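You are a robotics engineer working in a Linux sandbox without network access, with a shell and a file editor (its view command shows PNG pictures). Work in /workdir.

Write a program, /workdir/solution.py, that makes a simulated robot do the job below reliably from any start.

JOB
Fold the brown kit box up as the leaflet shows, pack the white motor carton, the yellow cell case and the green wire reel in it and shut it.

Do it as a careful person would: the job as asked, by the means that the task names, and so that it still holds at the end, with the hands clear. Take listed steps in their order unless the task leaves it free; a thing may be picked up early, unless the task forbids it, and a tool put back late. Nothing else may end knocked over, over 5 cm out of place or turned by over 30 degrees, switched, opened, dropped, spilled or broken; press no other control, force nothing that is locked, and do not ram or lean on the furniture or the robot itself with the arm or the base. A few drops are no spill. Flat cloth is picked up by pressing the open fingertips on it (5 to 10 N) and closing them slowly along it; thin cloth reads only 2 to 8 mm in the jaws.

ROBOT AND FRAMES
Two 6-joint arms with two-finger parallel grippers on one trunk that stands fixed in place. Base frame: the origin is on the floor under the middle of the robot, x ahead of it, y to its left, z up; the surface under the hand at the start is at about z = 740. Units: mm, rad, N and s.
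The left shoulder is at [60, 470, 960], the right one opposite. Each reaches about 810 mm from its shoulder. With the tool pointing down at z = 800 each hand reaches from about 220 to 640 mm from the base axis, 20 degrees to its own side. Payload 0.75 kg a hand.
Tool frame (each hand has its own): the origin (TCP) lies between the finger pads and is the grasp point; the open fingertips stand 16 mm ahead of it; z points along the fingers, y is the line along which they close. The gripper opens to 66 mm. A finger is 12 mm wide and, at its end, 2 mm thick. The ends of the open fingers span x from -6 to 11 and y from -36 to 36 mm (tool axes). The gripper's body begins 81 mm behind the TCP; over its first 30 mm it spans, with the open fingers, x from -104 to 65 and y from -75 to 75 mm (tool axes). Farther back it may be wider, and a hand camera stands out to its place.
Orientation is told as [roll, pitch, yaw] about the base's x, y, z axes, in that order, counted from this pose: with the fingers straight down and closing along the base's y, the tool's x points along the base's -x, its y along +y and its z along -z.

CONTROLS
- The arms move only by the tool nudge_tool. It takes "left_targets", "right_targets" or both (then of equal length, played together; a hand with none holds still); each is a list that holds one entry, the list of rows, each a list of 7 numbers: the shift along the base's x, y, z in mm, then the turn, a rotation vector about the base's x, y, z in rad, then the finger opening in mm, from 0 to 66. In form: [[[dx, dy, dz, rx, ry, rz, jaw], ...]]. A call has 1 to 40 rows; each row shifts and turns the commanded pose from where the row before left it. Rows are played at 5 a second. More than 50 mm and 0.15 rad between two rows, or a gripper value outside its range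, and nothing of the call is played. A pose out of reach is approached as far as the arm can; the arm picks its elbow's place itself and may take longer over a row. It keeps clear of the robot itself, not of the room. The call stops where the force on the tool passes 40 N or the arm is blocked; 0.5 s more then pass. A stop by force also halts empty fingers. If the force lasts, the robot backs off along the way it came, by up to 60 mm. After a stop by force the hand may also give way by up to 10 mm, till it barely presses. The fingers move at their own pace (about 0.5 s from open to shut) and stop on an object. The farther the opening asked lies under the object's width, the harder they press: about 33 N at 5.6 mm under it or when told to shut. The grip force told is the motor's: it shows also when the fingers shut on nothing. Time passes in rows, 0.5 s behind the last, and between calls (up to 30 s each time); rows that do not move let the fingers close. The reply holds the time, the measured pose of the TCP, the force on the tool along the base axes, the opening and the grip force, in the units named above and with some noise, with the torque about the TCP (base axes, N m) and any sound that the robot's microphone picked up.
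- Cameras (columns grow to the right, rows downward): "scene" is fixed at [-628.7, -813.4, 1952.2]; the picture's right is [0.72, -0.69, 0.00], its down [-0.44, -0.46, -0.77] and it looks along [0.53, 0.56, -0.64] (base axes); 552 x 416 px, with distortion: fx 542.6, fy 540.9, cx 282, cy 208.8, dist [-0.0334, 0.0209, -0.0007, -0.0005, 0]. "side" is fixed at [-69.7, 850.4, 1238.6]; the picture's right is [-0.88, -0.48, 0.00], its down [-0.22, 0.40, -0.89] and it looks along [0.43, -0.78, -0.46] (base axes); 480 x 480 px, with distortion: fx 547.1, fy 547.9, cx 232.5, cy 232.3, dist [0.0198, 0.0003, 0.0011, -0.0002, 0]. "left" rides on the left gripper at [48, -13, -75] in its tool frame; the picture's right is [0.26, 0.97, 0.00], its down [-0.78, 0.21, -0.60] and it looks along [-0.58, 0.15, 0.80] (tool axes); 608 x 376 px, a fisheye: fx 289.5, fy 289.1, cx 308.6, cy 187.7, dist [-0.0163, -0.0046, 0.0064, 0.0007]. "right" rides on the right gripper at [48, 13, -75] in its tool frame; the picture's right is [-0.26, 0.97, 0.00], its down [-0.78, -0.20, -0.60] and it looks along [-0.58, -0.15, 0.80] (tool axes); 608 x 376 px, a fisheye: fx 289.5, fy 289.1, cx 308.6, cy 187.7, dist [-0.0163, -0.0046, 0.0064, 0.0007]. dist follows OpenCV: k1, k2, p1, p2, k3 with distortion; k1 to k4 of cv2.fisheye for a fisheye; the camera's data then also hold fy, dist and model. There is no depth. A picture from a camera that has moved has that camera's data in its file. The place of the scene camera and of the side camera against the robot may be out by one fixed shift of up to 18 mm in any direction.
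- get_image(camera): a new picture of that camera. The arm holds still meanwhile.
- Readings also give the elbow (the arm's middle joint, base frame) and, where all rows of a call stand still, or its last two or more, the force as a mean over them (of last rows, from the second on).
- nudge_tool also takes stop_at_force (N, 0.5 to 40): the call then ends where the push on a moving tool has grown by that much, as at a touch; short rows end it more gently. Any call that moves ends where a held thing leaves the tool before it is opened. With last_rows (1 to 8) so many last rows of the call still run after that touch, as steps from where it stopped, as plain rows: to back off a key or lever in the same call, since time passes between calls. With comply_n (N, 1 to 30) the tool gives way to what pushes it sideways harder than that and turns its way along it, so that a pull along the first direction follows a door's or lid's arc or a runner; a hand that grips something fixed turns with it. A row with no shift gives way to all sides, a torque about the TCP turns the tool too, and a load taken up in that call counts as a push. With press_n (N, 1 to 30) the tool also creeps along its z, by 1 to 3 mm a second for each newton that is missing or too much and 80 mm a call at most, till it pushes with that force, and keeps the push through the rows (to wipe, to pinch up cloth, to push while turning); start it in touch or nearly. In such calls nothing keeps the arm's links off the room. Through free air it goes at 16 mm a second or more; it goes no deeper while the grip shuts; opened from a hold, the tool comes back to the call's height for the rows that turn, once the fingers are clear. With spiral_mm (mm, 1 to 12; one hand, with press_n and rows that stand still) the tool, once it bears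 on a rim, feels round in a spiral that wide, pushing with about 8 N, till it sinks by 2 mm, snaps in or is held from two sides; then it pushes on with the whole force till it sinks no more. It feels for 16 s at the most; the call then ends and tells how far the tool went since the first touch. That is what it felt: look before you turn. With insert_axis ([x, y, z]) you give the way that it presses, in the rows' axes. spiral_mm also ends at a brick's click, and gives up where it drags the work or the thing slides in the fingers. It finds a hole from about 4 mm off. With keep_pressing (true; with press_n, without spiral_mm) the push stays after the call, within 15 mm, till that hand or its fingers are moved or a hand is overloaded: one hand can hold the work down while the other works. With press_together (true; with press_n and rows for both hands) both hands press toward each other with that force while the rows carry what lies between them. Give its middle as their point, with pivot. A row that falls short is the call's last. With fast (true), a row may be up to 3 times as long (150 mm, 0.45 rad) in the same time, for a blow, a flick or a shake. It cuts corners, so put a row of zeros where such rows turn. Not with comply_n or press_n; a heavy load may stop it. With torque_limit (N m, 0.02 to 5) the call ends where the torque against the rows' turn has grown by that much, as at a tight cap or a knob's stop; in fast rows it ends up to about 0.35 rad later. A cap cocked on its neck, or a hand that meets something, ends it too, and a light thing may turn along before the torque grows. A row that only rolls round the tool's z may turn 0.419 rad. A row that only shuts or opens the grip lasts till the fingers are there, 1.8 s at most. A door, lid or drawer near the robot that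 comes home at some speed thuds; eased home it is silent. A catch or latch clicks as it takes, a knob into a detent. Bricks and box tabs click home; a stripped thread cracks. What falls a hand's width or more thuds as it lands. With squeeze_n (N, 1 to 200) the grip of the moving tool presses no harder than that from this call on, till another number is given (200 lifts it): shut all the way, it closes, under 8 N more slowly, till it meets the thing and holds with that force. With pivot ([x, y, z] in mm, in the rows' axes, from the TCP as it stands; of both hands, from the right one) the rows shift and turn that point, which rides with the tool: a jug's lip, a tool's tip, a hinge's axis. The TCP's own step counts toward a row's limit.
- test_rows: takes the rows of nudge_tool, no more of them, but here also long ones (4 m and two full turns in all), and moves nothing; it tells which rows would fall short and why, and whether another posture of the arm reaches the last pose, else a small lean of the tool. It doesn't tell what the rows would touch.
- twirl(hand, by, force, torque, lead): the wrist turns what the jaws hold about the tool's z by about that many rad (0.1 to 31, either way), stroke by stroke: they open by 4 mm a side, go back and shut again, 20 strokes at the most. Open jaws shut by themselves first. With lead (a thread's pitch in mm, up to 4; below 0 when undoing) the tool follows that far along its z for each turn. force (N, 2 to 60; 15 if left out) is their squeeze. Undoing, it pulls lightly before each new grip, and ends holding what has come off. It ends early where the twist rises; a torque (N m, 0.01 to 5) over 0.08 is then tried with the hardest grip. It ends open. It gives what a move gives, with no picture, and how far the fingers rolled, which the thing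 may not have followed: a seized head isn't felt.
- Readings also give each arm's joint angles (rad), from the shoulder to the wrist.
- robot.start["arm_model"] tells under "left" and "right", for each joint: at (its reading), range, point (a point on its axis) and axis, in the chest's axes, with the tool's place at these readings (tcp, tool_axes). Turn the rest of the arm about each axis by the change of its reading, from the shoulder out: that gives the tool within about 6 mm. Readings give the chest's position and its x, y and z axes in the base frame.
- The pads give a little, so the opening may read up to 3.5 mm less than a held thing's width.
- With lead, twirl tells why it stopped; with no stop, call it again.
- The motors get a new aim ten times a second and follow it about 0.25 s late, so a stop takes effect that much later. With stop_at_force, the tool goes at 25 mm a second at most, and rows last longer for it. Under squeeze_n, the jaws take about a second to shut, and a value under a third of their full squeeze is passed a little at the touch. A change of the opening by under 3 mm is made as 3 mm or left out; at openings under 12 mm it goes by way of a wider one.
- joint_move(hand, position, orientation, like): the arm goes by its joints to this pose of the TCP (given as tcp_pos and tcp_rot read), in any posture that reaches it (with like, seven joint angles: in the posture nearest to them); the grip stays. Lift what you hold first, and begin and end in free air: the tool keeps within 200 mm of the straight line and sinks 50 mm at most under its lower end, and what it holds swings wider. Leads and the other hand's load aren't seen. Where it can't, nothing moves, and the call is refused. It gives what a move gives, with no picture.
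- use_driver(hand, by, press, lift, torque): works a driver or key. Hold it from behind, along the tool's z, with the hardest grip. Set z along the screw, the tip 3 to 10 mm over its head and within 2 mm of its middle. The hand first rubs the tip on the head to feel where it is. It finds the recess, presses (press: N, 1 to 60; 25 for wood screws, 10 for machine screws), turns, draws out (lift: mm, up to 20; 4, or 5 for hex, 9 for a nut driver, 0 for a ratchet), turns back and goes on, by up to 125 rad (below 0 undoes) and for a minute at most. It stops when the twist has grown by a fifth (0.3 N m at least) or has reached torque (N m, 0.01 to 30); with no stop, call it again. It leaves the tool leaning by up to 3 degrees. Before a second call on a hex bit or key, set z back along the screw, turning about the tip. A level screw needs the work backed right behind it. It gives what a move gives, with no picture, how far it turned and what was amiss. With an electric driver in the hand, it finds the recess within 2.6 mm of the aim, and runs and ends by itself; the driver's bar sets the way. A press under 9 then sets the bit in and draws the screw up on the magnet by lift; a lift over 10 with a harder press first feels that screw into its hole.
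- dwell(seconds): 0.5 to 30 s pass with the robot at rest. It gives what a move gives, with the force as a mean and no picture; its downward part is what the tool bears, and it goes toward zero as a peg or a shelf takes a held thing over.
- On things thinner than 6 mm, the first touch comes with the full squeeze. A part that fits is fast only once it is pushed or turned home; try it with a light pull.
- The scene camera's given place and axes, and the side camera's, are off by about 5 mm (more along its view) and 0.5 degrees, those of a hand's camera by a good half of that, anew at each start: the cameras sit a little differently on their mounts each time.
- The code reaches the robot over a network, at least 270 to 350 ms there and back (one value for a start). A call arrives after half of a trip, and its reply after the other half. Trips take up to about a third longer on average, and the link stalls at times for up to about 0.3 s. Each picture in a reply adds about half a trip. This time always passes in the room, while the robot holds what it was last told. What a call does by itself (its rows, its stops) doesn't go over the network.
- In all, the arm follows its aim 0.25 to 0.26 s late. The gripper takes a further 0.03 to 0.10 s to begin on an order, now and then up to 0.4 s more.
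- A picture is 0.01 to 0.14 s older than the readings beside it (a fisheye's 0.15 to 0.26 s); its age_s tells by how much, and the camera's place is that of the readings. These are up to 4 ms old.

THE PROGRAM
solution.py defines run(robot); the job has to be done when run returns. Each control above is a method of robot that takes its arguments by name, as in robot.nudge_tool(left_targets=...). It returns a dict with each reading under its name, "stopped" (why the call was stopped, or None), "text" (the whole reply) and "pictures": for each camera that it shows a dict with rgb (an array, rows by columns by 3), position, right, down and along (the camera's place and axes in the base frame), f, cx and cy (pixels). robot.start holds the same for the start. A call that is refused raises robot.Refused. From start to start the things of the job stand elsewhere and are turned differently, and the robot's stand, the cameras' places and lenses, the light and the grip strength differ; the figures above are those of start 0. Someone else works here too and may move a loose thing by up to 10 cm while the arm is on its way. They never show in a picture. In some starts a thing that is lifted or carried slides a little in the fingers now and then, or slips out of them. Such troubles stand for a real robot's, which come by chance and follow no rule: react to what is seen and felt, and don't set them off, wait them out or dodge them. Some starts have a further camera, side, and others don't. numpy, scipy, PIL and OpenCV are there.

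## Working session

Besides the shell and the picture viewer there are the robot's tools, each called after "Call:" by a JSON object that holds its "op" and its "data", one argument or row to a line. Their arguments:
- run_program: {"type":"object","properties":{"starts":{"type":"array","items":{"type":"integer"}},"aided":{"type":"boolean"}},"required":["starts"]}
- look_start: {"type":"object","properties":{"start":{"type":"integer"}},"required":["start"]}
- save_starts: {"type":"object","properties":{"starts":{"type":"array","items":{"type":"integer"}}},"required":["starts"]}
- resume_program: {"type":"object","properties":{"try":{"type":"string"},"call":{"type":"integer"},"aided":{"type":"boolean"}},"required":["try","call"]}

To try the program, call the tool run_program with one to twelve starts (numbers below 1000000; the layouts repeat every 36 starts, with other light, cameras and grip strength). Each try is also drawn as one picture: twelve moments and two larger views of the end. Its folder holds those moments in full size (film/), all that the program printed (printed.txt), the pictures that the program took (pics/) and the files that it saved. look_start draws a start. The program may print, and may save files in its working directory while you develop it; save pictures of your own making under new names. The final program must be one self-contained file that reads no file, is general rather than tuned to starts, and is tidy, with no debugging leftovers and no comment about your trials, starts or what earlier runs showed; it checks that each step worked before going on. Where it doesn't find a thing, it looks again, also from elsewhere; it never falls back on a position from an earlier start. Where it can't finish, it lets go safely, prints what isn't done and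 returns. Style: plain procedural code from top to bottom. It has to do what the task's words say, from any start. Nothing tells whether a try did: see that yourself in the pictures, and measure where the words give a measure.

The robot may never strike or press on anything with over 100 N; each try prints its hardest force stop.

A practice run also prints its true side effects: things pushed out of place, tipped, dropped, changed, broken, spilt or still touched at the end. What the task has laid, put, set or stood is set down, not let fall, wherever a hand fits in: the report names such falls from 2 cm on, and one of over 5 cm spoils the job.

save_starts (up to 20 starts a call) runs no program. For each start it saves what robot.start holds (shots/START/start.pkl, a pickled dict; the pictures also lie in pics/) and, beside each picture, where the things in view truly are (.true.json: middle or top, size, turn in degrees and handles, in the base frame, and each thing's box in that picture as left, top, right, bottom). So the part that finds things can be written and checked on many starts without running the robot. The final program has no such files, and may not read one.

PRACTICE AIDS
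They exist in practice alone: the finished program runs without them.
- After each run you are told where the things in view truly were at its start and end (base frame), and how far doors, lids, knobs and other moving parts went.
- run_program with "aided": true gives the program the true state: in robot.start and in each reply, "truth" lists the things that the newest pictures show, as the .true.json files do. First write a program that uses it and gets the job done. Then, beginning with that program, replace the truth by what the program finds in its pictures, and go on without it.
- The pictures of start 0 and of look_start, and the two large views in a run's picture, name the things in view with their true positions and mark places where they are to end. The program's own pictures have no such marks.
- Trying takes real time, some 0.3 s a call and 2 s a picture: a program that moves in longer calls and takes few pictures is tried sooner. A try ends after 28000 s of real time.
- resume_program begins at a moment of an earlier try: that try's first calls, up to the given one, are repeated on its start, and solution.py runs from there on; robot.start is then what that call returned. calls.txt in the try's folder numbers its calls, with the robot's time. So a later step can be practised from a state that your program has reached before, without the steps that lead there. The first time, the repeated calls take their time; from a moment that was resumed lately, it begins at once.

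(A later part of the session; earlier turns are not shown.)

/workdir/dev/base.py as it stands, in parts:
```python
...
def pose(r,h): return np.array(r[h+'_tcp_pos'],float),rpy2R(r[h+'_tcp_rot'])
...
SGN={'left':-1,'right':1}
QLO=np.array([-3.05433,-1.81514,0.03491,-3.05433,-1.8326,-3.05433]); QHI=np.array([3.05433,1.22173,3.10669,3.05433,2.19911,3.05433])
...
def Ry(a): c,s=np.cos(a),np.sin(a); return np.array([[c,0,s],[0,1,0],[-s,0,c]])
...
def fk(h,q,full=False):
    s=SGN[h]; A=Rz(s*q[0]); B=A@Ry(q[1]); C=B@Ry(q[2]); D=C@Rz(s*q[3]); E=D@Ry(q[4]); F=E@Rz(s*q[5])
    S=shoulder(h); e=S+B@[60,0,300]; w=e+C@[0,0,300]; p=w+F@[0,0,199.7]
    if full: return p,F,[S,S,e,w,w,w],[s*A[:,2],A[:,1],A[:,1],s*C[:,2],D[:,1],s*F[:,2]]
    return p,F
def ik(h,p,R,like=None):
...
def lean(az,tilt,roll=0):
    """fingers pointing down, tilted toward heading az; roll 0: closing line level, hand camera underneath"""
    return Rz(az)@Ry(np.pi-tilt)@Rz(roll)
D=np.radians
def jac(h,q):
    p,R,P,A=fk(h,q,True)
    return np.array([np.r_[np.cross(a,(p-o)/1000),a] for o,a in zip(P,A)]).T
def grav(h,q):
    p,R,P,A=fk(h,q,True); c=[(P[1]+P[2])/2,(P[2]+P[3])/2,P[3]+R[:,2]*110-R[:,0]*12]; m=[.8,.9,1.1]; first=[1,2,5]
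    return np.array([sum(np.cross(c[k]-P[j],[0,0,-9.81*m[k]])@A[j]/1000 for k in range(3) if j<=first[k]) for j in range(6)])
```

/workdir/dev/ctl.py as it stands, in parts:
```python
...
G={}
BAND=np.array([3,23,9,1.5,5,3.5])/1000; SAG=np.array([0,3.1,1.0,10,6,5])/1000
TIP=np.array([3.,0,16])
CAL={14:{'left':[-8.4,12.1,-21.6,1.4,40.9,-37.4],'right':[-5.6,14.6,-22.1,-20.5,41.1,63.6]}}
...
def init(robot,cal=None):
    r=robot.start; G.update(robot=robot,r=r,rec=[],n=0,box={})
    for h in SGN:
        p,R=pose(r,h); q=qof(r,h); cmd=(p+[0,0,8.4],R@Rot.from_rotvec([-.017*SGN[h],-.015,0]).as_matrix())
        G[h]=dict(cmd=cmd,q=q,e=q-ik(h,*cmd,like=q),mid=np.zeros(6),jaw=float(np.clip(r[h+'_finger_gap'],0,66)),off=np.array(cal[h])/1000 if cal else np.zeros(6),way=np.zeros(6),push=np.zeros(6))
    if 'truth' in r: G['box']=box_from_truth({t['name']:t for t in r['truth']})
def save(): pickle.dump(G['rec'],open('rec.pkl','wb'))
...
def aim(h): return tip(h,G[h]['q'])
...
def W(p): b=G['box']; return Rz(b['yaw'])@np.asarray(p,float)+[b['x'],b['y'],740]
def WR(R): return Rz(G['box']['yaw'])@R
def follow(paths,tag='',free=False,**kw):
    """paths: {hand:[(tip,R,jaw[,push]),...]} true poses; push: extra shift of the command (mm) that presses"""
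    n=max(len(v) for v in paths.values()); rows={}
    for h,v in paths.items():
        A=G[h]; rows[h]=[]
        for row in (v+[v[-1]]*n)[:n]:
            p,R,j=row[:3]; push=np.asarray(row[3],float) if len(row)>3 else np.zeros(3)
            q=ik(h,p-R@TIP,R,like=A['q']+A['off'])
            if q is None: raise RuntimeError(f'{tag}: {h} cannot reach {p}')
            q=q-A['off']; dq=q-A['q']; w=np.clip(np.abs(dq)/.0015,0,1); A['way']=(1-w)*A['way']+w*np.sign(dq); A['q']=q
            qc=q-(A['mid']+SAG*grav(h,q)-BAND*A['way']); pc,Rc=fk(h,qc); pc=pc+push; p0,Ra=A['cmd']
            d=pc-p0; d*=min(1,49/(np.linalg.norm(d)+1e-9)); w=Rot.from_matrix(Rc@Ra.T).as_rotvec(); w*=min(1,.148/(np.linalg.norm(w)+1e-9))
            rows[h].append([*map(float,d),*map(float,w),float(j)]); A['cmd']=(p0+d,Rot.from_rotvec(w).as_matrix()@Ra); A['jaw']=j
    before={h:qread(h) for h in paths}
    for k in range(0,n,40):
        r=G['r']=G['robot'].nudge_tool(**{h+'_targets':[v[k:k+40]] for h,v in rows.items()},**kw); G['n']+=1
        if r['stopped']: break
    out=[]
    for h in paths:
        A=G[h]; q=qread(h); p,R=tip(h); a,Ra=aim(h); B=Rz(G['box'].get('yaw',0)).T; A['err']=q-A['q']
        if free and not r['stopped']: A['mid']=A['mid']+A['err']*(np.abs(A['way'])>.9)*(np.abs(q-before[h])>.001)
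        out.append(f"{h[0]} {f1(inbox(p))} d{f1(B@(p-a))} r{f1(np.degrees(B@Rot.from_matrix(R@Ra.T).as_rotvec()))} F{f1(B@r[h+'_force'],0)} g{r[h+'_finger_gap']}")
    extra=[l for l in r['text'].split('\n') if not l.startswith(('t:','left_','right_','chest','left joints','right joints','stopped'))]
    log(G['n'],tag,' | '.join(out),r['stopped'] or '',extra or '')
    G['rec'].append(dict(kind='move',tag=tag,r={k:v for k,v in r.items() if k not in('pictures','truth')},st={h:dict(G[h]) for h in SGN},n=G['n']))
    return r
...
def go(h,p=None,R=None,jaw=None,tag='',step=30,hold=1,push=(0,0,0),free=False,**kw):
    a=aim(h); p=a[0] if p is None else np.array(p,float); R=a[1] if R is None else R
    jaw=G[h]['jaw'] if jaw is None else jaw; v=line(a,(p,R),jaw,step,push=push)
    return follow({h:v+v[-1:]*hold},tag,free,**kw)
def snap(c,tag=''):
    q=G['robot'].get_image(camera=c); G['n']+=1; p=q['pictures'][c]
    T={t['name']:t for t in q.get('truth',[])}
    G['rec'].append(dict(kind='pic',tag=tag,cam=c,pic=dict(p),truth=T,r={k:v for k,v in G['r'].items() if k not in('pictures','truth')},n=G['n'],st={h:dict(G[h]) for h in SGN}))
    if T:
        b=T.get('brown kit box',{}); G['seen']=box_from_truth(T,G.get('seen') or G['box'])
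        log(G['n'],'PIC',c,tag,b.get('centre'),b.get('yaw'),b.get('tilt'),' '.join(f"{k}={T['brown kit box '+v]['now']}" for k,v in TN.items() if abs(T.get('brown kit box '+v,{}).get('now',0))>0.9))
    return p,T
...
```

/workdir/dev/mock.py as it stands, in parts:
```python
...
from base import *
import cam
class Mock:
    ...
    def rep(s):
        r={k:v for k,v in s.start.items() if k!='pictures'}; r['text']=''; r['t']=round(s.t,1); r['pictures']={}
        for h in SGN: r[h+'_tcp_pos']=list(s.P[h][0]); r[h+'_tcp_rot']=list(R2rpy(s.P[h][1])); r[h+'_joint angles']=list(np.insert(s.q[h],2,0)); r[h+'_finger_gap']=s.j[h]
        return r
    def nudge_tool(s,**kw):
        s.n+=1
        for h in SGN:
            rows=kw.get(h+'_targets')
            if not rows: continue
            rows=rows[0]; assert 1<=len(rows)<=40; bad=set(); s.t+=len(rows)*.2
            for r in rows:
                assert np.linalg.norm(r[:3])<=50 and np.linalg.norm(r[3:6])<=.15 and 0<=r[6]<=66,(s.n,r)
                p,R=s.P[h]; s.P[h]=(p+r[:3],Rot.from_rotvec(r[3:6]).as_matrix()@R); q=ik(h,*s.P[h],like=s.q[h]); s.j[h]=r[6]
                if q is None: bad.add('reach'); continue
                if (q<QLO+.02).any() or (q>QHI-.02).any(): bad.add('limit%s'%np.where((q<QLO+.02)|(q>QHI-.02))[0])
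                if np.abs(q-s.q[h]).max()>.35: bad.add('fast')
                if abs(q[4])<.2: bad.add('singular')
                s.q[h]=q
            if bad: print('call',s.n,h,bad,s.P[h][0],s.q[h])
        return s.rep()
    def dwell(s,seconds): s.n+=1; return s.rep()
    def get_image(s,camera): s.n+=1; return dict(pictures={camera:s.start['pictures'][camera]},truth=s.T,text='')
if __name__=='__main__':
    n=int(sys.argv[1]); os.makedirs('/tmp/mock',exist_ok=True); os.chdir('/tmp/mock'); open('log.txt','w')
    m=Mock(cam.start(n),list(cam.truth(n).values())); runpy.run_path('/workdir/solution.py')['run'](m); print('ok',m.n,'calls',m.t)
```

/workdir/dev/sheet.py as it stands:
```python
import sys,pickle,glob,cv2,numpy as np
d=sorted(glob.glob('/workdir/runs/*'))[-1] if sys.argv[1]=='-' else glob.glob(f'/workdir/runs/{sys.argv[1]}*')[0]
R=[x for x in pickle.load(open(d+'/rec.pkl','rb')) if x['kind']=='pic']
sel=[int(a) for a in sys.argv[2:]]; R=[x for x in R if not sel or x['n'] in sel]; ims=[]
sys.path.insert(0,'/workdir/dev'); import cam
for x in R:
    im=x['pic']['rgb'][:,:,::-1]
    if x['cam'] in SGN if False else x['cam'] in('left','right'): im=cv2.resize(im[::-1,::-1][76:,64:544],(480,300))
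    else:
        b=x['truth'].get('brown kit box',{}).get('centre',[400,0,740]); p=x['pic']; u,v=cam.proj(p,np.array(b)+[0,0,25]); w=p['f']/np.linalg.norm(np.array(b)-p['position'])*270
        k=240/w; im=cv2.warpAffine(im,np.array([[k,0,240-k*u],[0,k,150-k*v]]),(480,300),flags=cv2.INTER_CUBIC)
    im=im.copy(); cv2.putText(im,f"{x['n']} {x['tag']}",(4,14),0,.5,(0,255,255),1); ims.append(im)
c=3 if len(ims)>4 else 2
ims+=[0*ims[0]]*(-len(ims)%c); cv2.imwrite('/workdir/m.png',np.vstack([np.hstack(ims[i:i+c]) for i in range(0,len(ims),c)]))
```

Call:
{"op": "run_program", "data": {
  "starts": [14],
  "aided": true
}}

```text
start 14: the program ran to its end; ended at 46 s after 29 calls; force stops 0; side effects: kit box is still touched; picture: runs/010_start14/film.png
truly, at the start (base frame, mm): brown kit box middle [398.0, -18.0, 741.0], turned 173.0 degrees; white motor carton middle [512.0, 276.0, 755.0], turned -154.0 degrees; brown kit box inside top [398.0, -20.0, 743.0], turned 173.0 degrees; yellow cell case middle [334.0, -409.0, 751.0], turned -22.0 degrees; green wire reel middle [361.0, 366.0, 754.0], turned 20.0 degrees; brown kit box back wall middle [385.0, -133.0, 741.0], turned to -0.0 degrees (shut 90.0, open 0.0); brown kit box right back ear middle [274.0, -120.0, 741.0], turned to 0.0 degrees (shut 90.0, open 0.0); brown kit box right front ear middle [301.0, 111.0, 741.0], turned to -0.0 degrees (shut 90.0, open 0.0); brown kit box inner wall middle [418.0, 153.0, 741.0], turned to 0.0 degrees (shut 90.0, open 0.0); brown kit box wall top middle [415.0, 125.0, 741.0], turned to -0.0 degrees (shut 90.0, open 0.0); brown kit box front wall middle [411.0, 98.0, 741.0], turned to -0.0 degrees (shut 90.0, open 0.0); brown kit box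 lid middle [372.0, -244.0, 741.0], turned to 0.0 degrees (shut 90.0, open 0.0); brown kit box right lid wing middle [271.0, -235.0, 741.0], turned to 0.0 degrees (shut 90.0, open 0.0); brown kit box right side middle [288.0, -5.0, 741.0], turned to 0.0 degrees (shut 90.0, open 0.0); brown kit box left back ear middle [495.0, -146.0, 741.0], turned to 0.0 degrees (shut 90.0, open 0.0); brown kit box left lid wing middle [472.0, -259.0, 741.0], turned to 0.0 degrees (shut 90.0, open 0.0)
truly, at the end (base frame, mm): brown kit box middle [414.0, -5.0, 741.0], turned 172.0 degrees; white motor carton middle [512.0, 276.0, 755.0], turned -154.0 degrees; brown kit box inside top [414.0, -6.0, 743.0], turned 172.0 degrees; yellow cell case middle [334.0, -409.0, 751.0], turned -22.0 degrees; green wire reel middle [361.0, 366.0, 754.0], turned 20.0 degrees; brown kit box back wall middle [398.0, -120.0, 741.0], turned to 0.2 degrees (shut 90.0, open 0.0); brown kit box right back ear middle [288.0, -104.0, 742.0], turned to 0.1 degrees (shut 90.0, open 0.0); brown kit box right side middle [304.0, 11.0, 742.0], turned to 1.0 degrees (shut 90.0, open 0.0); brown kit box right front ear middle [321.0, 127.0, 742.0], turned to -0.0 degrees (shut 90.0, open 0.0); brown kit box left back ear middle [508.0, -135.0, 742.0], turned to 0.2 degrees (shut 90.0, open 0.0); brown kit box lid middle [383.0, -230.0, 742.0], turned to -0.1 degrees (shut 90.0, open 0.0); brown kit box left side middle [524.0, -20.0, 742.0], turned to 0.2 degrees (shut 90.0, open 0.0); brown kit box right lid wing middle [282.0, -219.0, 742.0], turned to 0.0 degrees (shut 90.0, open 0.0); brown kit box front wall middle [431.0, 110.0, 742.0], turned to 0.2 degrees (shut 90.0, open 0.0); brown kit box wall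 top middle [435.0, 138.0, 742.0], turned to -0.0 degrees (shut 90.0, open 0.0); brown kit box left lid wing middle [482.0, -247.0, 742.0], turned to 0.0 degrees (shut 90.0, open 0.0)
truly, parts that move: brown kit box back wall turns from 90 (shut) to 0 (open) degrees: -0 at the start, -0 to 0.2 on the way, 0.2 at the end; brown kit box right back ear turns from 90 (shut) to 0 (open) degrees: 0 at the start, 0 to 0.1 on the way, 0.1 at the end; brown kit box right front ear turns from 90 (shut) to 0 (open) degrees: -0 at the start, -0 to -0 on the way, -0 at the end; brown kit box inner wall turns from 90 (shut) to 0 (open) degrees: 0 at the start, 0 to 0 on the way, -0 at the end; brown kit box wall top turns from 90 (shut) to 0 (open) degrees: -0 at the start, -0 to -0 on the way, -0 at the end; brown kit box front wall turns from 90 (shut) to 0 (open) degrees: -0 at the start, -0 to 0.3 on the way, 0.2 at the end; brown kit box lid turns from 90 (shut) to 0 (open) degrees: 0 at the start, -0.2 to 0 on the way, -0.1 at the end; brown kit box right lid wing turns from 90 (shut) to 0 (open) degrees: 0 at the start, 0 to 0 on the way, 0 at the end
```

```bash
cd /workdir; cat $(ls -d runs/* | tail -1)/log.txt; python3 dev/sheet.py -
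```

```text
1  r [19.4 71.4 79.5] d[-0.6 1.4 -0.5] r[0.2 0.0 -0.3] F[-1 -3 4] g0.0  
2  r [20.3 70.9 27.0] d[0.3 0.9 2.0] r[0.0 0.1 0.1] F[-2 -1 4] g0.0  
3 pin r [14.0 59.0 4.1] d[-6.0 -11.0 0.1] r[-2.3 1.2 0.1] F[8 13 24] g0.0  
4 PIC scene  [409.0, -6.0, 741.0] 173.0 0 
5  l [114.5 -60.9 65.8] d[2.2 -0.9 -2.6] r[-0.5 -0.3 0.1] F[0 0 2] g66.1  
6  l [112.7 -58.2 35.2] d[0.5 1.8 1.8] r[0.1 0.4 -0.4] F[-1 1 3] g66.1  
7  l [113.5 -59.4 19.2] d[1.3 0.6 -1.2] r[0.1 0.3 -0.6] F[-1 2 3] g66.1  
8 down l [116.3 -62.1 5.9] d[4.0 -2.1 -2.5] r[-0.5 -0.7 -0.1] F[11 -14 16] g66.1  
9 r54 l [111.7 -58.8 6.0] d[3.4 1.2 -2.4] r[-0.1 -0.6 -0.1] F[9 -8 7] g66.1  
10 r50 l [106.1 -57.6 6.3] d[1.9 2.4 -2.1] r[0.2 -0.5 0.1] F[7 -6 4] g66.1  
11 r46 l [101.5 -58.3 6.3] d[1.3 1.7 -2.0] r[0.2 -0.4 0.2] F[6 -6 3] g66.1  
12 r42 l [101.0 -58.0 6.2] d[4.8 2.0 -2.2] r[-0.1 -0.8 -0.2] F[10 -9 6] g66.1  
13 r38 l [100.3 -57.7 5.9] d[8.1 2.3 -2.5] r[-0.3 -1.1 -0.3] F[14 -11 8] g66.1  
14 r34 l [97.7 -57.5 5.6] d[9.5 2.5 -2.7] r[-0.4 -1.4 -0.5] F[15 -11 9] g66.1  
15 PIC scene  [413.0, -5.0, 741.0] 172.0 0 
16 th6 l [96.7 -58.1 10.8] d[-6.3 1.9 -2.7] r[-0.1 -0.9 0.4] F[-3 7 -6] g66.1  
17 PIC right th6 [414.0, -5.0, 741.0] 172.0 0 side+=1.6
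18 th14 l [90.3 -57.6 20.8] d[-11.4 2.4 0.6] r[0.5 -0.3 0.1] F[1 -1 -5] g66.1  
19 PIC right th14 [414.0, -5.0, 741.0] 172.0 0 side+=1.0
20 th25 l [87.9 -57.9 27.1] d[-10.8 2.1 -2.0] r[0.6 -0.3 0.1] F[2 -0 -6] g66.1  
21 PIC scene th25 [414.0, -5.0, 741.0] 172.0 0 side+=1.0
22 th40 l [82.5 -58.8 36.5] d[-9.2 1.2 -3.4] r[0.6 -0.4 0.0] F[1 -0 -5] g66.1  
23 PIC scene th40 [414.0, -5.0, 741.0] 172.0 0 side+=1.0
24 th55 l [76.4 -58.7 42.7] d[-5.9 1.3 -5.8] r[0.6 -0.4 0.0] F[1 -1 -6] g66.1  
25 PIC scene th55 [414.0, -5.0, 741.0] 172.0 0 side+=1.0
26 up l [113.9 -58.6 102.8] d[1.6 1.4 4.3] r[0.3 -0.5 0.3] F[-6 7 -3] g66.1  
27 PIC scene released [414.0, -5.0, 741.0] 172.0 0 side+=1.0
28 PIC scene 10s [414.0, -5.0, 741.0] 172.0 0 side+=1.0
```

View /workdir/m.png

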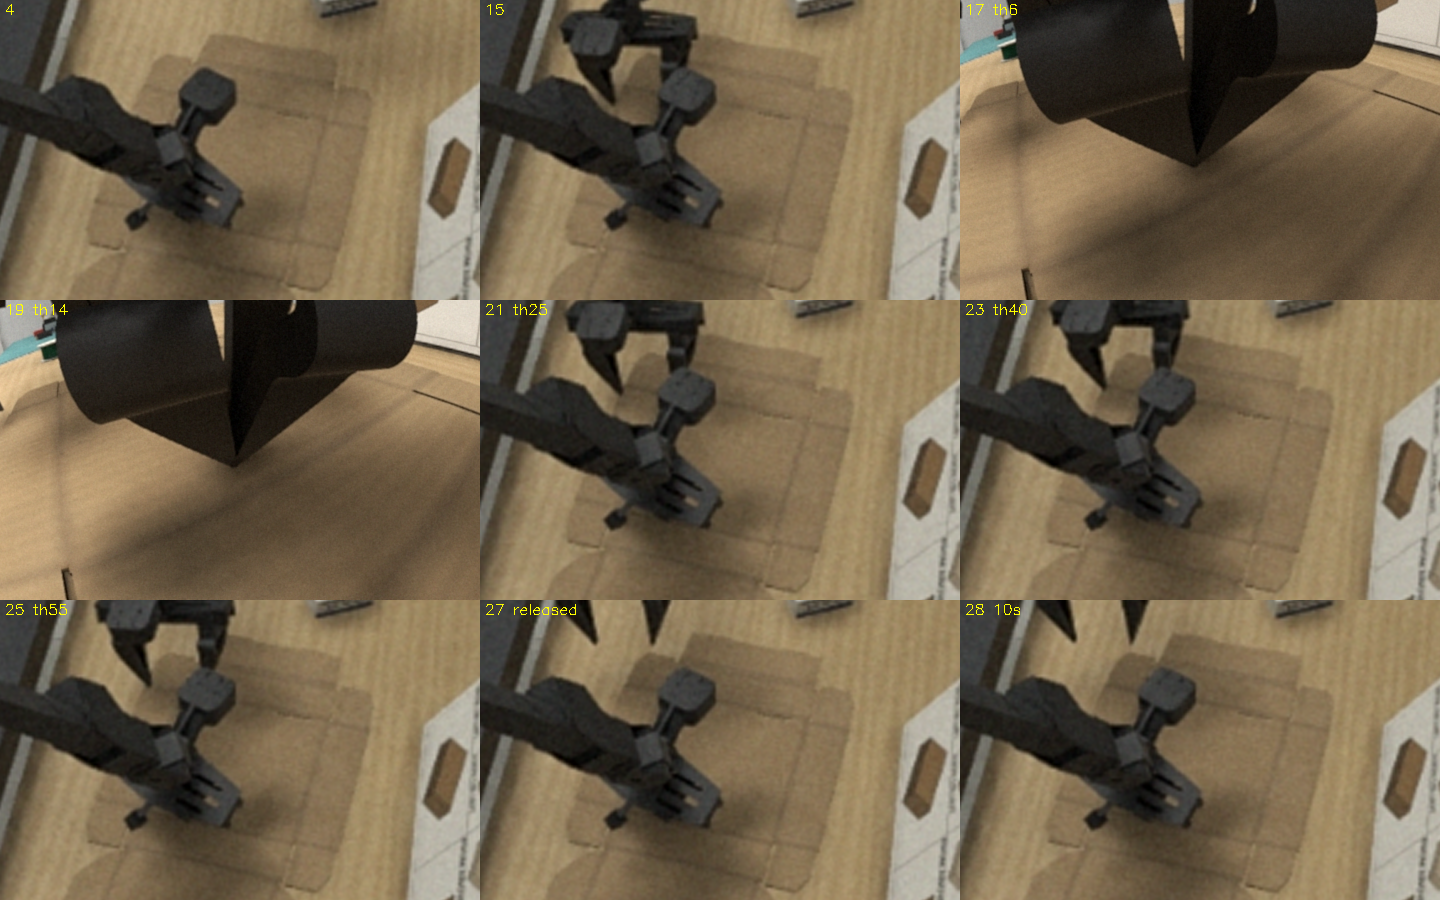

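```bash
cd /workdir; cat > /tmp/a.py <<'E'
import sys; sys.path.insert(0,'/workdir/dev')
from base import *
Rs=[x for x in pickle.load(open('runs/008_start14/rec.pkl','rb')) if x['kind']=='move'][1:89]
h='right'; E=[];F=[]
for x in Rs:
    r=x['r']; q=ik(h,*pose(r,h)); E.append(q-ik(h,*x['cmd'][h],like=q)); F.append(np.r_[r[h+'_force'],r[h+'_torque']])
E=np.array(E);F=np.array(F); J=jac(h,q); print(E.std(0)*1000)
A=np.linalg.lstsq(np.c_[E[:,[0,1,2,4]],np.ones(len(E))],F,rcond=None); print(A[0],np.sqrt(A[1]/len(E)))
print('JT A'); print(J.T@A[0][:4].T)
print(np.linalg.inv(J.T))
print(np.linalg.pinv(J[:3].T))
for d in ('009','010'):
  import glob
  for x in pickle.load(open(glob.glob(f'runs/{d}*/rec.pkl')[0],'rb')):
    if x['kind']=='move' and x['tag'] in('pin','r46','r42','r38','r34','th25','th6','down'):
        h='right' if x['tag']=='pin' else 'left'; r=x['r']; q=ik(h,*pose(r,h)); e=q-ik(h,*x['st'][h]['cmd'],like=q)
        print(x['tag'],(e*1000).round(),r[h+'_force'],r[h+'_torque'],(jac(h,q).T@np.r_[r[h+'_force'],r[h+'_torque']]))
E
python3 /tmp/a.py
```

```text
[ 1.98 20.09  5.82  1.69  6.24  2.49]
[[  76.43  350.09 -241.52  -13.75   -1.89    2.19]
 [  97.74  113.9  -280.49    2.43   -1.48   -0.35]
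 [-450.73 -585.69 -142.5     7.06   -4.86   -0.01]
 [ -82.29 -125.19   89.99  -23.31   18.61    0.45]
 [   9.11   13.16    1.01   -0.3     0.15    0.01]] [1.44 1.8  2.81 0.07 0.06 0.03]
JT A
[[ 81.52  -3.92  -2.57  -5.76]
 [ 69.8  111.11 209.6   13.16]
 [-48.45  14.94 310.54  62.6 ]
 [ 12.61  -0.78  -2.79  -2.06]
 [-46.63 -24.41 141.54  56.69]
 [ -3.45   0.35  -0.05   0.07]]
[[-1.63  1.67 -3.38  0.29  1.75 -1.79]
 [ 1.29  2.11 -4.28 -0.32  2.14  1.54]
 [ 0.   -2.07 -0.01 -0.05  2.08  0.07]
 [-0.25 -0.37  0.85  0.96 -1.25 -0.87]
 [-0.32  0.3  -0.67  1.16  1.01 -1.02]
 [-0.06  0.01 -0.02  0.22  0.03 -1.21]]
[[-1.42  0.8  -1.41 -0.38 -1.2   0.  ]
 [ 1.14  1.04 -1.82  0.32 -1.52  0.  ]
 [-0.01 -2.35  0.63 -0.    1.12 -0.  ]]
down [  0.  -1.   7. -14.  10.  22.] [-5.0, 9.4, 7.3] [0.23, -0.07, 0.01] [ 0.1  -1.35  2.47 -0.19  1.8  -0.02]
pin [  3. -38.   5. -29.  10.  31.] [-9.1, -11.9, 24.4] [-0.2, 0.41, 0.09] [-0.11 -8.9  -0.36  0.08  0.89  0.05]
down [ 2. -5. 10. -6. 17.  2.] [-9.4, 14.8, 15.6] [0.27, 0.44, -0.27] [ 0.56 -3.38  3.8  -0.02  2.68 -0.17]
r46 [ 5.  4. 15. -2. -3.  5.] [-5.6, 6.9, 3.3] [-0.13, -0.06, -0.04] [ 0.6   0.    2.64  0.04  1.28 -0.03]
r42 [10.  2. 17.  0.  5.  2.] [-9.1, 10.5, 6.5] [0.02, 0.13, -0.1] [ 1.18 -0.34  4.05  0.12  2.23 -0.06]
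r38 [15.  1. 19.  3. 10.  3.] [-13.0, 12.2, 8.5] [0.08, 0.3, -0.14] [ 2.38 -0.48  5.11  0.33  2.94 -0.05]
r34 [16.  1. 19.  8. 15. -3.] [-13.8, 12.9, 9.1] [0.11, 0.33, -0.07] [ 2.44 -0.53  5.41  0.4   3.17  0.01]
th6 [ 6. 52. -1. -5. 12. 14.] [2.0, -7.4, -6.0] [0.19, 0.16, 0.03] [ 1.04  1.74 -1.15  0.22 -0.69  0.04]
th25 [ 2. 45. 14.  1. -3. -3.] [-1.5, 0.5, -5.8] [-0.12, -0.12, -0.04] [ 0.52  2.87  1.96  0.    0.49 -0.05]
```

```bash
cd /workdir; python3 - <<'E'
s=open('dev/ctl.py').read()
s=s.replace("TIP=np.array","STIFF=np.array([130,200,600,36,100,25.])\nTIP=np.array")
s=s.replace("""w=np.clip(np.abs(dq)/.0015,0,1); A['way']=(1-w)*A['way']+w*np.sign(dq); A['q']=q
            qc=q-(A['mid']+SAG*grav(h,q)-BAND*A['way']); pc,Rc=fk(h,qc); pc=pc+push; p0,Ra=A['cmd']""",
"""w=np.clip(np.abs(dq)/.0015,0,1); A['way']=(1-w)*A['way']+w*np.sign(dq); A['q']=q
            at=R@(row[4] if len(row)>4 else TIP)/1000; tau=jac(h,q+A['off']).T@np.r_[push,np.cross(at,push)]
            qc=q-(A['mid']+SAG*grav(h,q)-BAND*A['way'])+tau/STIFF; pc,Rc=fk(h,qc); p0,Ra=A['cmd']""")
s=s.replace("push: extra shift of the command (mm) that presses","push: force (N) to exert, optionally at a point of the tool")
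open('dev/ctl.py','w').write(s)
E
cat > solution.py <<'E'
import sys; sys.path.insert(0,'/workdir/dev')
from ctl import *
def run(robot):
    init(robot,CAL[14])
    try: main()
    finally: save()
def main():
    h='left'; o='right'
    go(o,W([120,120,60]),WR(lean(D(-100),D(20))),66,free=True)
    base=lean(D(90),D(5))
    def at(g,phi,xin=75,zin=3,y=-30,push=25):
        R=Ry(-phi)@base; ax=Ry(-phi)@[1,0,0]; sg=np.sign(R[:,1]@ax)
        return (W(np.array([xin,y,zin])+ax*g/2),WR(R),g,(0,0,-push),TIP+[0,-sg*g/2*(phi>0),0])
    a=at(66,D(-2.5))
    go(h,a[0]+[0,0,60],a[1],66,free=True); go(h,a[0]+[0,0,25],free=True); go(h,a[0]+[0,0,12],free=True)
    go(h,a[0],push=a[3],step=5,tag='down'); snap(o)
    for g in(63,60,57):
        follow({h:[at(g,D(-2.5))]*3},f'g{g}')
    snap(o)
    for g,phi in((57,1),(54,4),(54,8),(54,14),(51,22),(51,30)):
        b=at(g,D(phi)); follow({h:[b,b]},f'g{g} phi{phi}')
        snap(o,f'phi{phi}')
    b=at(66,D(30),push=3); follow({h:[b,b,b]},'open'); go(h,aim(h)[0]+[0,0,70],tag='up'); snap(o,'released'); G['robot'].dwell(seconds=10); snap('scene','10s')
E
python3 dev/mock.py 14
```

```text
ok 27 calls 14.000000000000002
```

Call:
{"op": "run_program", "data": {
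  "starts": [14],
  "aided": true
}}

```text
start 14: the program ran to its end; ended at 44 s after 27 calls; force stops 2, the hardest at 42 N; side effects: none; picture: runs/011_start14/film.png
truly, at the start (base frame, mm): brown kit box middle [398.0, -18.0, 741.0], turned 173.0 degrees; white motor carton middle [512.0, 276.0, 755.0], turned -154.0 degrees; brown kit box inside top [398.0, -20.0, 743.0], turned 173.0 degrees; yellow cell case middle [334.0, -409.0, 751.0], turned -22.0 degrees; green wire reel middle [361.0, 366.0, 754.0], turned 20.0 degrees; brown kit box back wall middle [385.0, -133.0, 741.0], turned to -0.0 degrees (shut 90.0, open 0.0); brown kit box right back ear middle [274.0, -120.0, 741.0], turned to 0.0 degrees (shut 90.0, open 0.0); brown kit box right front ear middle [301.0, 111.0, 741.0], turned to -0.0 degrees (shut 90.0, open 0.0); brown kit box inner wall middle [418.0, 153.0, 741.0], turned to 0.0 degrees (shut 90.0, open 0.0); brown kit box wall top middle [415.0, 125.0, 741.0], turned to -0.0 degrees (shut 90.0, open 0.0); brown kit box front wall middle [411.0, 98.0, 741.0], turned to -0.0 degrees (shut 90.0, open 0.0); brown kit box lid middle [372.0, -244.0, 741.0], turned to 0.0 degrees (shut 90.0, open 0.0); brown kit box right lid wing middle [271.0, -235.0, 741.0], turned to 0.0 degrees (shut 90.0, open 0.0); brown kit box right side middle [288.0, -5.0, 741.0], turned to 0.0 degrees (shut 90.0, open 0.0); brown kit box left back ear middle [495.0, -146.0, 741.0], turned to 0.0 degrees (shut 90.0, open 0.0); brown kit box left lid wing middle [472.0, -259.0, 741.0], turned to 0.0 degrees (shut 90.0, open 0.0)
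truly, at the end (base frame, mm): brown kit box middle [397.0, -19.0, 741.0], turned 173.0 degrees; white motor carton middle [512.0, 276.0, 755.0], turned -154.0 degrees; brown kit box inside top [397.0, -21.0, 743.0], turned 173.0 degrees; yellow cell case middle [334.0, -409.0, 751.0], turned -22.0 degrees; green wire reel middle [361.0, 366.0, 754.0], turned 20.0 degrees; brown kit box right back ear middle [274.0, -121.0, 742.0], turned to 0.1 degrees (shut 90.0, open 0.0); brown kit box right lid wing middle [270.0, -237.0, 742.0], turned to 0.1 degrees (shut 90.0, open 0.0); brown kit box back wall middle [384.0, -135.0, 742.0], turned to 0.0 degrees (shut 90.0, open 0.0); brown kit box right side middle [287.0, -6.0, 742.0], turned to 0.1 degrees (shut 90.0, open 0.0); brown kit box lid middle [371.0, -245.0, 742.0], turned to -0.0 degrees (shut 90.0, open 0.0); brown kit box right front ear middle [300.0, 110.0, 742.0], turned to 0.1 degrees (shut 90.0, open 0.0); brown kit box front wall middle [411.0, 96.0, 742.0], turned to 0.1 degrees (shut 90.0, open 0.0); brown kit box wall top middle [414.0, 124.0, 742.0], turned to -0.0 degrees (shut 90.0, open 0.0); brown kit box lid flap middle [359.0, -351.0, 741.0], turned to 0.0 degrees (shut 90.0, open 0.0); brown kit box left back ear middle [494.0, -147.0, 742.0], turned to 0.0 degrees (shut 90.0, open 0.0); brown kit box inner wall middle [417.0, 151.0, 742.0], turned to -0.0 degrees (shut 90.0, open 0.0)
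truly, parts that move: brown kit box back wall turns from 90 (shut) to 0 (open) degrees: -0 at the start, -0 to 0.1 on the way, 0 at the end; brown kit box right back ear turns from 90 (shut) to 0 (open) degrees: 0 at the start, 0 to 0.1 on the way, 0.1 at the end; brown kit box right front ear turns from 90 (shut) to 0 (open) degrees: -0 at the start, -0 to 0.1 on the way, 0.1 at the end; brown kit box inner wall turns from 90 (shut) to 0 (open) degrees: 0 at the start, 0 to 0 on the way, -0 at the end; brown kit box wall top turns from 90 (shut) to 0 (open) degrees: -0 at the start, -0 to -0 on the way, -0 at the end; brown kit box front wall turns from 90 (shut) to 0 (open) degrees: -0 at the start, -0 to 0.1 on the way, 0.1 at the end; brown kit box lid turns from 90 (shut) to 0 (open) degrees: 0 at the start, -0.2 to 0 on the way, -0 at the end; brown kit box right lid wing turns from 90 (shut) to 0 (open) degrees: 0 at the start, 0 to 0.1 on the way, 0.1 at the end
```

```bash
cd /workdir; cat $(ls -d runs/* | tail -1)/log.txt; python3 dev/sheet.py - 10 14 18 22
```

```text
1  r [119.2 122.5 58.6] d[-0.8 2.5 -1.4] r[0.3 -0.0 -0.1] F[-1 -3 4] g66.1  
2  l [93.3 -33.3 71.2] d[-14.6 -3.3 9.7] r[1.3 0.8 3.3] F[1 -20 10] g66.1  
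3  l [93.7 -27.1 50.4] d[-14.2 2.9 23.8] r[2.8 1.3 1.9] F[-7 -17 24] g66.1  
4  l [123.9 -32.4 -0.6] d[15.9 -2.4 -14.1] r[-2.5 -0.8 -3.7] F[-0 -0 5] g65.7 stopped in row 2 (left hand): the force on the tool passed its limit at 40 N (the readings are from after the stop); the commanded pose is now the measured one ['stops so far: 1, the hardest at 40 N']
5 down l [123.0 -31.3 -0.9] d[15.0 -1.3 -2.5] r[-2.2 -0.3 -3.2] F[1 -1 5] g65.4 stopped in row 4 (left hand): the force on the tool passed its limit at 42 N (the readings are from after the stop); the commanded pose is now the measured one ['stops so far: 2, the hardest at 42 N']
6 PIC right  [398.0, -19.0, 741.0] 173.0 0 
7 g63 l [118.1 -28.7 3.9] d[11.7 1.3 2.3] r[-2.0 -0.1 -3.1] F[5 -7 1] g62.7  ['stops so far: 2, the hardest at 42 N']
8 g60 l [116.4 -29.0 3.8] d[11.4 1.0 2.1] r[-1.8 -0.0 -3.1] F[3 -4 2] g59.7  ['stops so far: 2, the hardest at 42 N']
9 g57 l [113.7 -27.0 6.5] d[10.2 3.0 4.8] r[-1.6 -0.1 -3.2] F[5 -8 1] g56.6  ['stops so far: 2, the hardest at 42 N']
10 PIC right  [397.0, -19.0, 741.0] 173.0 0 
11 g57 phi1 l [116.6 -26.7 7.9] d[13.1 3.3 4.4] r[-1.4 -0.1 -2.3] F[7 -8 2] g56.6  ['stops so far: 2, the hardest at 42 N']
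12 PIC right phi1 [397.0, -19.0, 741.0] 173.0 0 
13 g54 phi4 l [114.6 -26.4 9.3] d[12.7 3.6 4.5] r[-1.5 -0.1 -2.4] F[6 -9 2] g53.6  ['stops so far: 2, the hardest at 42 N']
14 PIC right phi4 [397.0, -19.0, 741.0] 173.0 0 
15 g54 phi8 l [113.5 -26.0 11.1] d[11.7 4.0 4.3] r[-1.6 0.1 -2.0] F[6 -9 2] g53.6  ['stops so far: 2, the hardest at 42 N']
16 PIC right phi8 [397.0, -19.0, 741.0] 173.0 0 
17 g54 phi14 l [111.5 -26.0 13.7] d[10.3 4.0 4.1] r[-1.6 0.5 -1.7] F[7 -9 2] g53.6  ['stops so far: 2, the hardest at 42 N']
18 PIC right phi14 [397.0, -19.0, 741.0] 173.0 0 
19 g51 phi22 l [106.4 -25.0 16.0] d[7.8 5.0 3.4] r[-1.9 0.9 -1.5] F[8 -10 3] g50.5  ['stops so far: 2, the hardest at 42 N']
20 PIC right phi22 [397.0, -19.0, 741.0] 173.0 0 
21 g51 phi30 l [102.9 -25.0 18.4] d[5.8 5.0 2.6] r[-2.4 1.5 -1.1] F[11 -11 3] g50.5  ['stops so far: 2, the hardest at 42 N']
22 PIC right phi30 [397.0, -19.0, 741.0] 173.0 0 
23 open l [105.8 -8.6 48.3] d[2.2 21.4 28.8] r[0.5 1.8 0.3] F[1 -2 -5] g65.7  ['stops so far: 2, the hardest at 42 N']
24 up l [100.6 -0.1 122.7] d[-3.0 29.9 33.2] r[1.5 2.1 0.3] F[1 -1 -4] g65.7  ['stops so far: 2, the hardest at 42 N']
25 PIC right released [397.0, -19.0, 741.0] 173.0 0 
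26 PIC scene 10s [397.0, -19.0, 741.0] 173.0 0 
```

View /workdir/m.png

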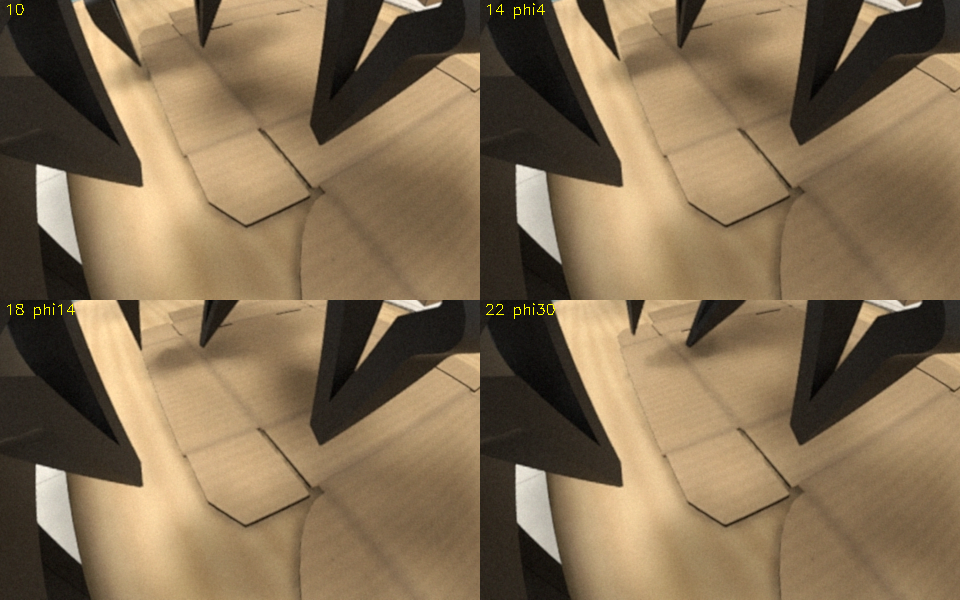

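```bash
cd /workdir; cat > dev/coll.py <<'E'
from boxm import *
def _box(lo,hi,ds=12):
    g=[np.linspace(a,b,max(2,int((b-a)/ds)+2)) for a,b in zip(lo,hi)]; P=np.stack(np.meshgrid(*g,indexing='ij'),-1).reshape(-1,3)
    return P[((P==lo)|(P==hi)).any(1)]
def _finger():
    out=[]
    for z in list(np.arange(16,-20,-3.))+list(np.arange(-20,-80,-6.)):
        x0=np.interp(-z,[-16,55,62,80],[-2,-31,-24,-24]); x1=np.interp(-z,[-16,25,45,58,64,80],[8,19,26,26,18,18]); y0=np.interp(-z,[-16,5,70],[0,0,6]); y1=np.interp(-z,[-16,30,45,80],[2,23,27,28])
        for x in np.linspace(x0,x1,4): out+=[(x,y0,z),(x,y1,z)]
        out+=[(x0,(y0+y1)/2,z),(x1,(y0+y1)/2,z)]
    return np.array(out)
FING=_finger()
BODY={'rail':_box([-42,-77,-108],[-5,77,-74]),'body':_box([-42,-22,-140],[26,22,-81]),'d405':np.r_[_box([-106,-24,-140],[-62,24,-88]),_box([-120,-24,-140],[-100,24,-110])],'wrist':_box([-35,-35,-225],[35,35,-140],20)}
def parts(h,p,R,jaw):
    """p: TCP"""
    d=dict(BODY); d['eye']=_box([24,13*SGN[h]-12,-97],[64,13*SGN[h]+12,-73]); d['f+']=FING+[0,jaw/2,0]; d['f-']=FING*[1,-1,1]-[0,jaw/2,0]
    return {k:v@R.T+p for k,v in d.items()}
from scipy.spatial import cKDTree
def handgap(a,b):
    A=np.concatenate(list(a.values())); na=np.concatenate([[k]*len(v) for k,v in a.items()]); B=np.concatenate(list(b.values())); nb=np.concatenate([[k]*len(v) for k,v in b.items()])
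    d,j=cKDTree(B).query(A); i=d.argmin(); return d[i],na[i],nb[j[i]]
E
python3 - <<'E'
s=open('/workdir/dev/mock.py').read()
a=s.index("    def nudge_tool"); b=s.index("    def dwell")
s=s[:a]+'''    def nudge_tool(s,**kw):
        s.n+=1; H=[h for h in SGN if kw.get(h+'_targets')]; n=len(kw[H[0]+'_targets'][0]); assert 1<=n<=40; s.t+=n*.2; bad=set(); worst=(99,)
        for i in range(n):
            for h in H:
                r=kw[h+'_targets'][0][i]
                assert np.linalg.norm(r[:3])<=50 and np.linalg.norm(r[3:6])<=.15 and 0<=r[6]<=66,(s.n,r)
                p,R=s.P[h]; s.P[h]=(p+r[:3],Rot.from_rotvec(r[3:6]).as_matrix()@R); q=ik(h,*s.P[h],like=s.q[h]); s.j[h]=r[6]
                if q is None: bad.add(h+' reach'); continue
                if (q<QLO+.02).any() or (q>QHI-.02).any(): bad.add(h+' limit%s'%np.where((q<QLO+.02)|(q>QHI-.02))[0])
                if np.abs(q-s.q[h]).max()>.4: bad.add(h+' fast')
                if abs(q[4])<.2: bad.add(h+' singular')
                s.q[h]=q
            C={h:coll.parts(h,*s.P[h],s.j[h]) for h in SGN}; g=coll.handgap(C['left'],C['right']); worst=min(worst,g)
            for h in H:
                for k,v in C[h].items():
                    if k[0]!='f' and v[:,2].min()<748: bad.add(f'{h} {k} low')
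        if worst[0]<20: bad.add('hands %.0f %s %s'%worst)
        if bad: print('call',s.n,bad,*[s.q[h].round(1) for h in H])
        return s.rep()
'''+s[b:]
s=s.replace("import cam","import cam,coll")
open('/workdir/dev/mock.py','w').write(s)
s=open('/workdir/dev/ctl.py').read()
s=s.replace("A['mid']=A['mid']+A['err']*(np.abs(A['way'])>.9)*(np.abs(q-before[h])>.001)","A['mid']=A['mid']+.8*np.clip(A['err'],-.008,.008)*(np.abs(A['way'])>.9)*(np.abs(q-before[h])>.001)\n        if r['stopped']: A['cmd']=pose(r,h); A['q']=q")
s=s.replace("'right joints','stopped')","'right joints','stop')")
open('/workdir/dev/ctl.py','w').write(s)
E
python3 dev/mock.py 14 | head -3; sed -i 's/W(\[120,120,60\]),WR(lean(D(-100),D(20)))/W([110,190,70]),WR(lean(D(-100),D(25)))/' solution.py; python3 dev/mock.py 14
```

```text
call 2 {'hands 1 d405 d405'} [ 1.1  0.6  1.5 -0.   0.9 -0.5]
call 3 {'hands 1 d405 d405'} [ 1.1  0.7  1.5 -0.   0.8 -0.6]
call 4 {'hands 3 d405 d405'} [ 1.1  0.7  1.5 -0.   0.8 -0.6]
ok 27 calls 14.200000000000003
```

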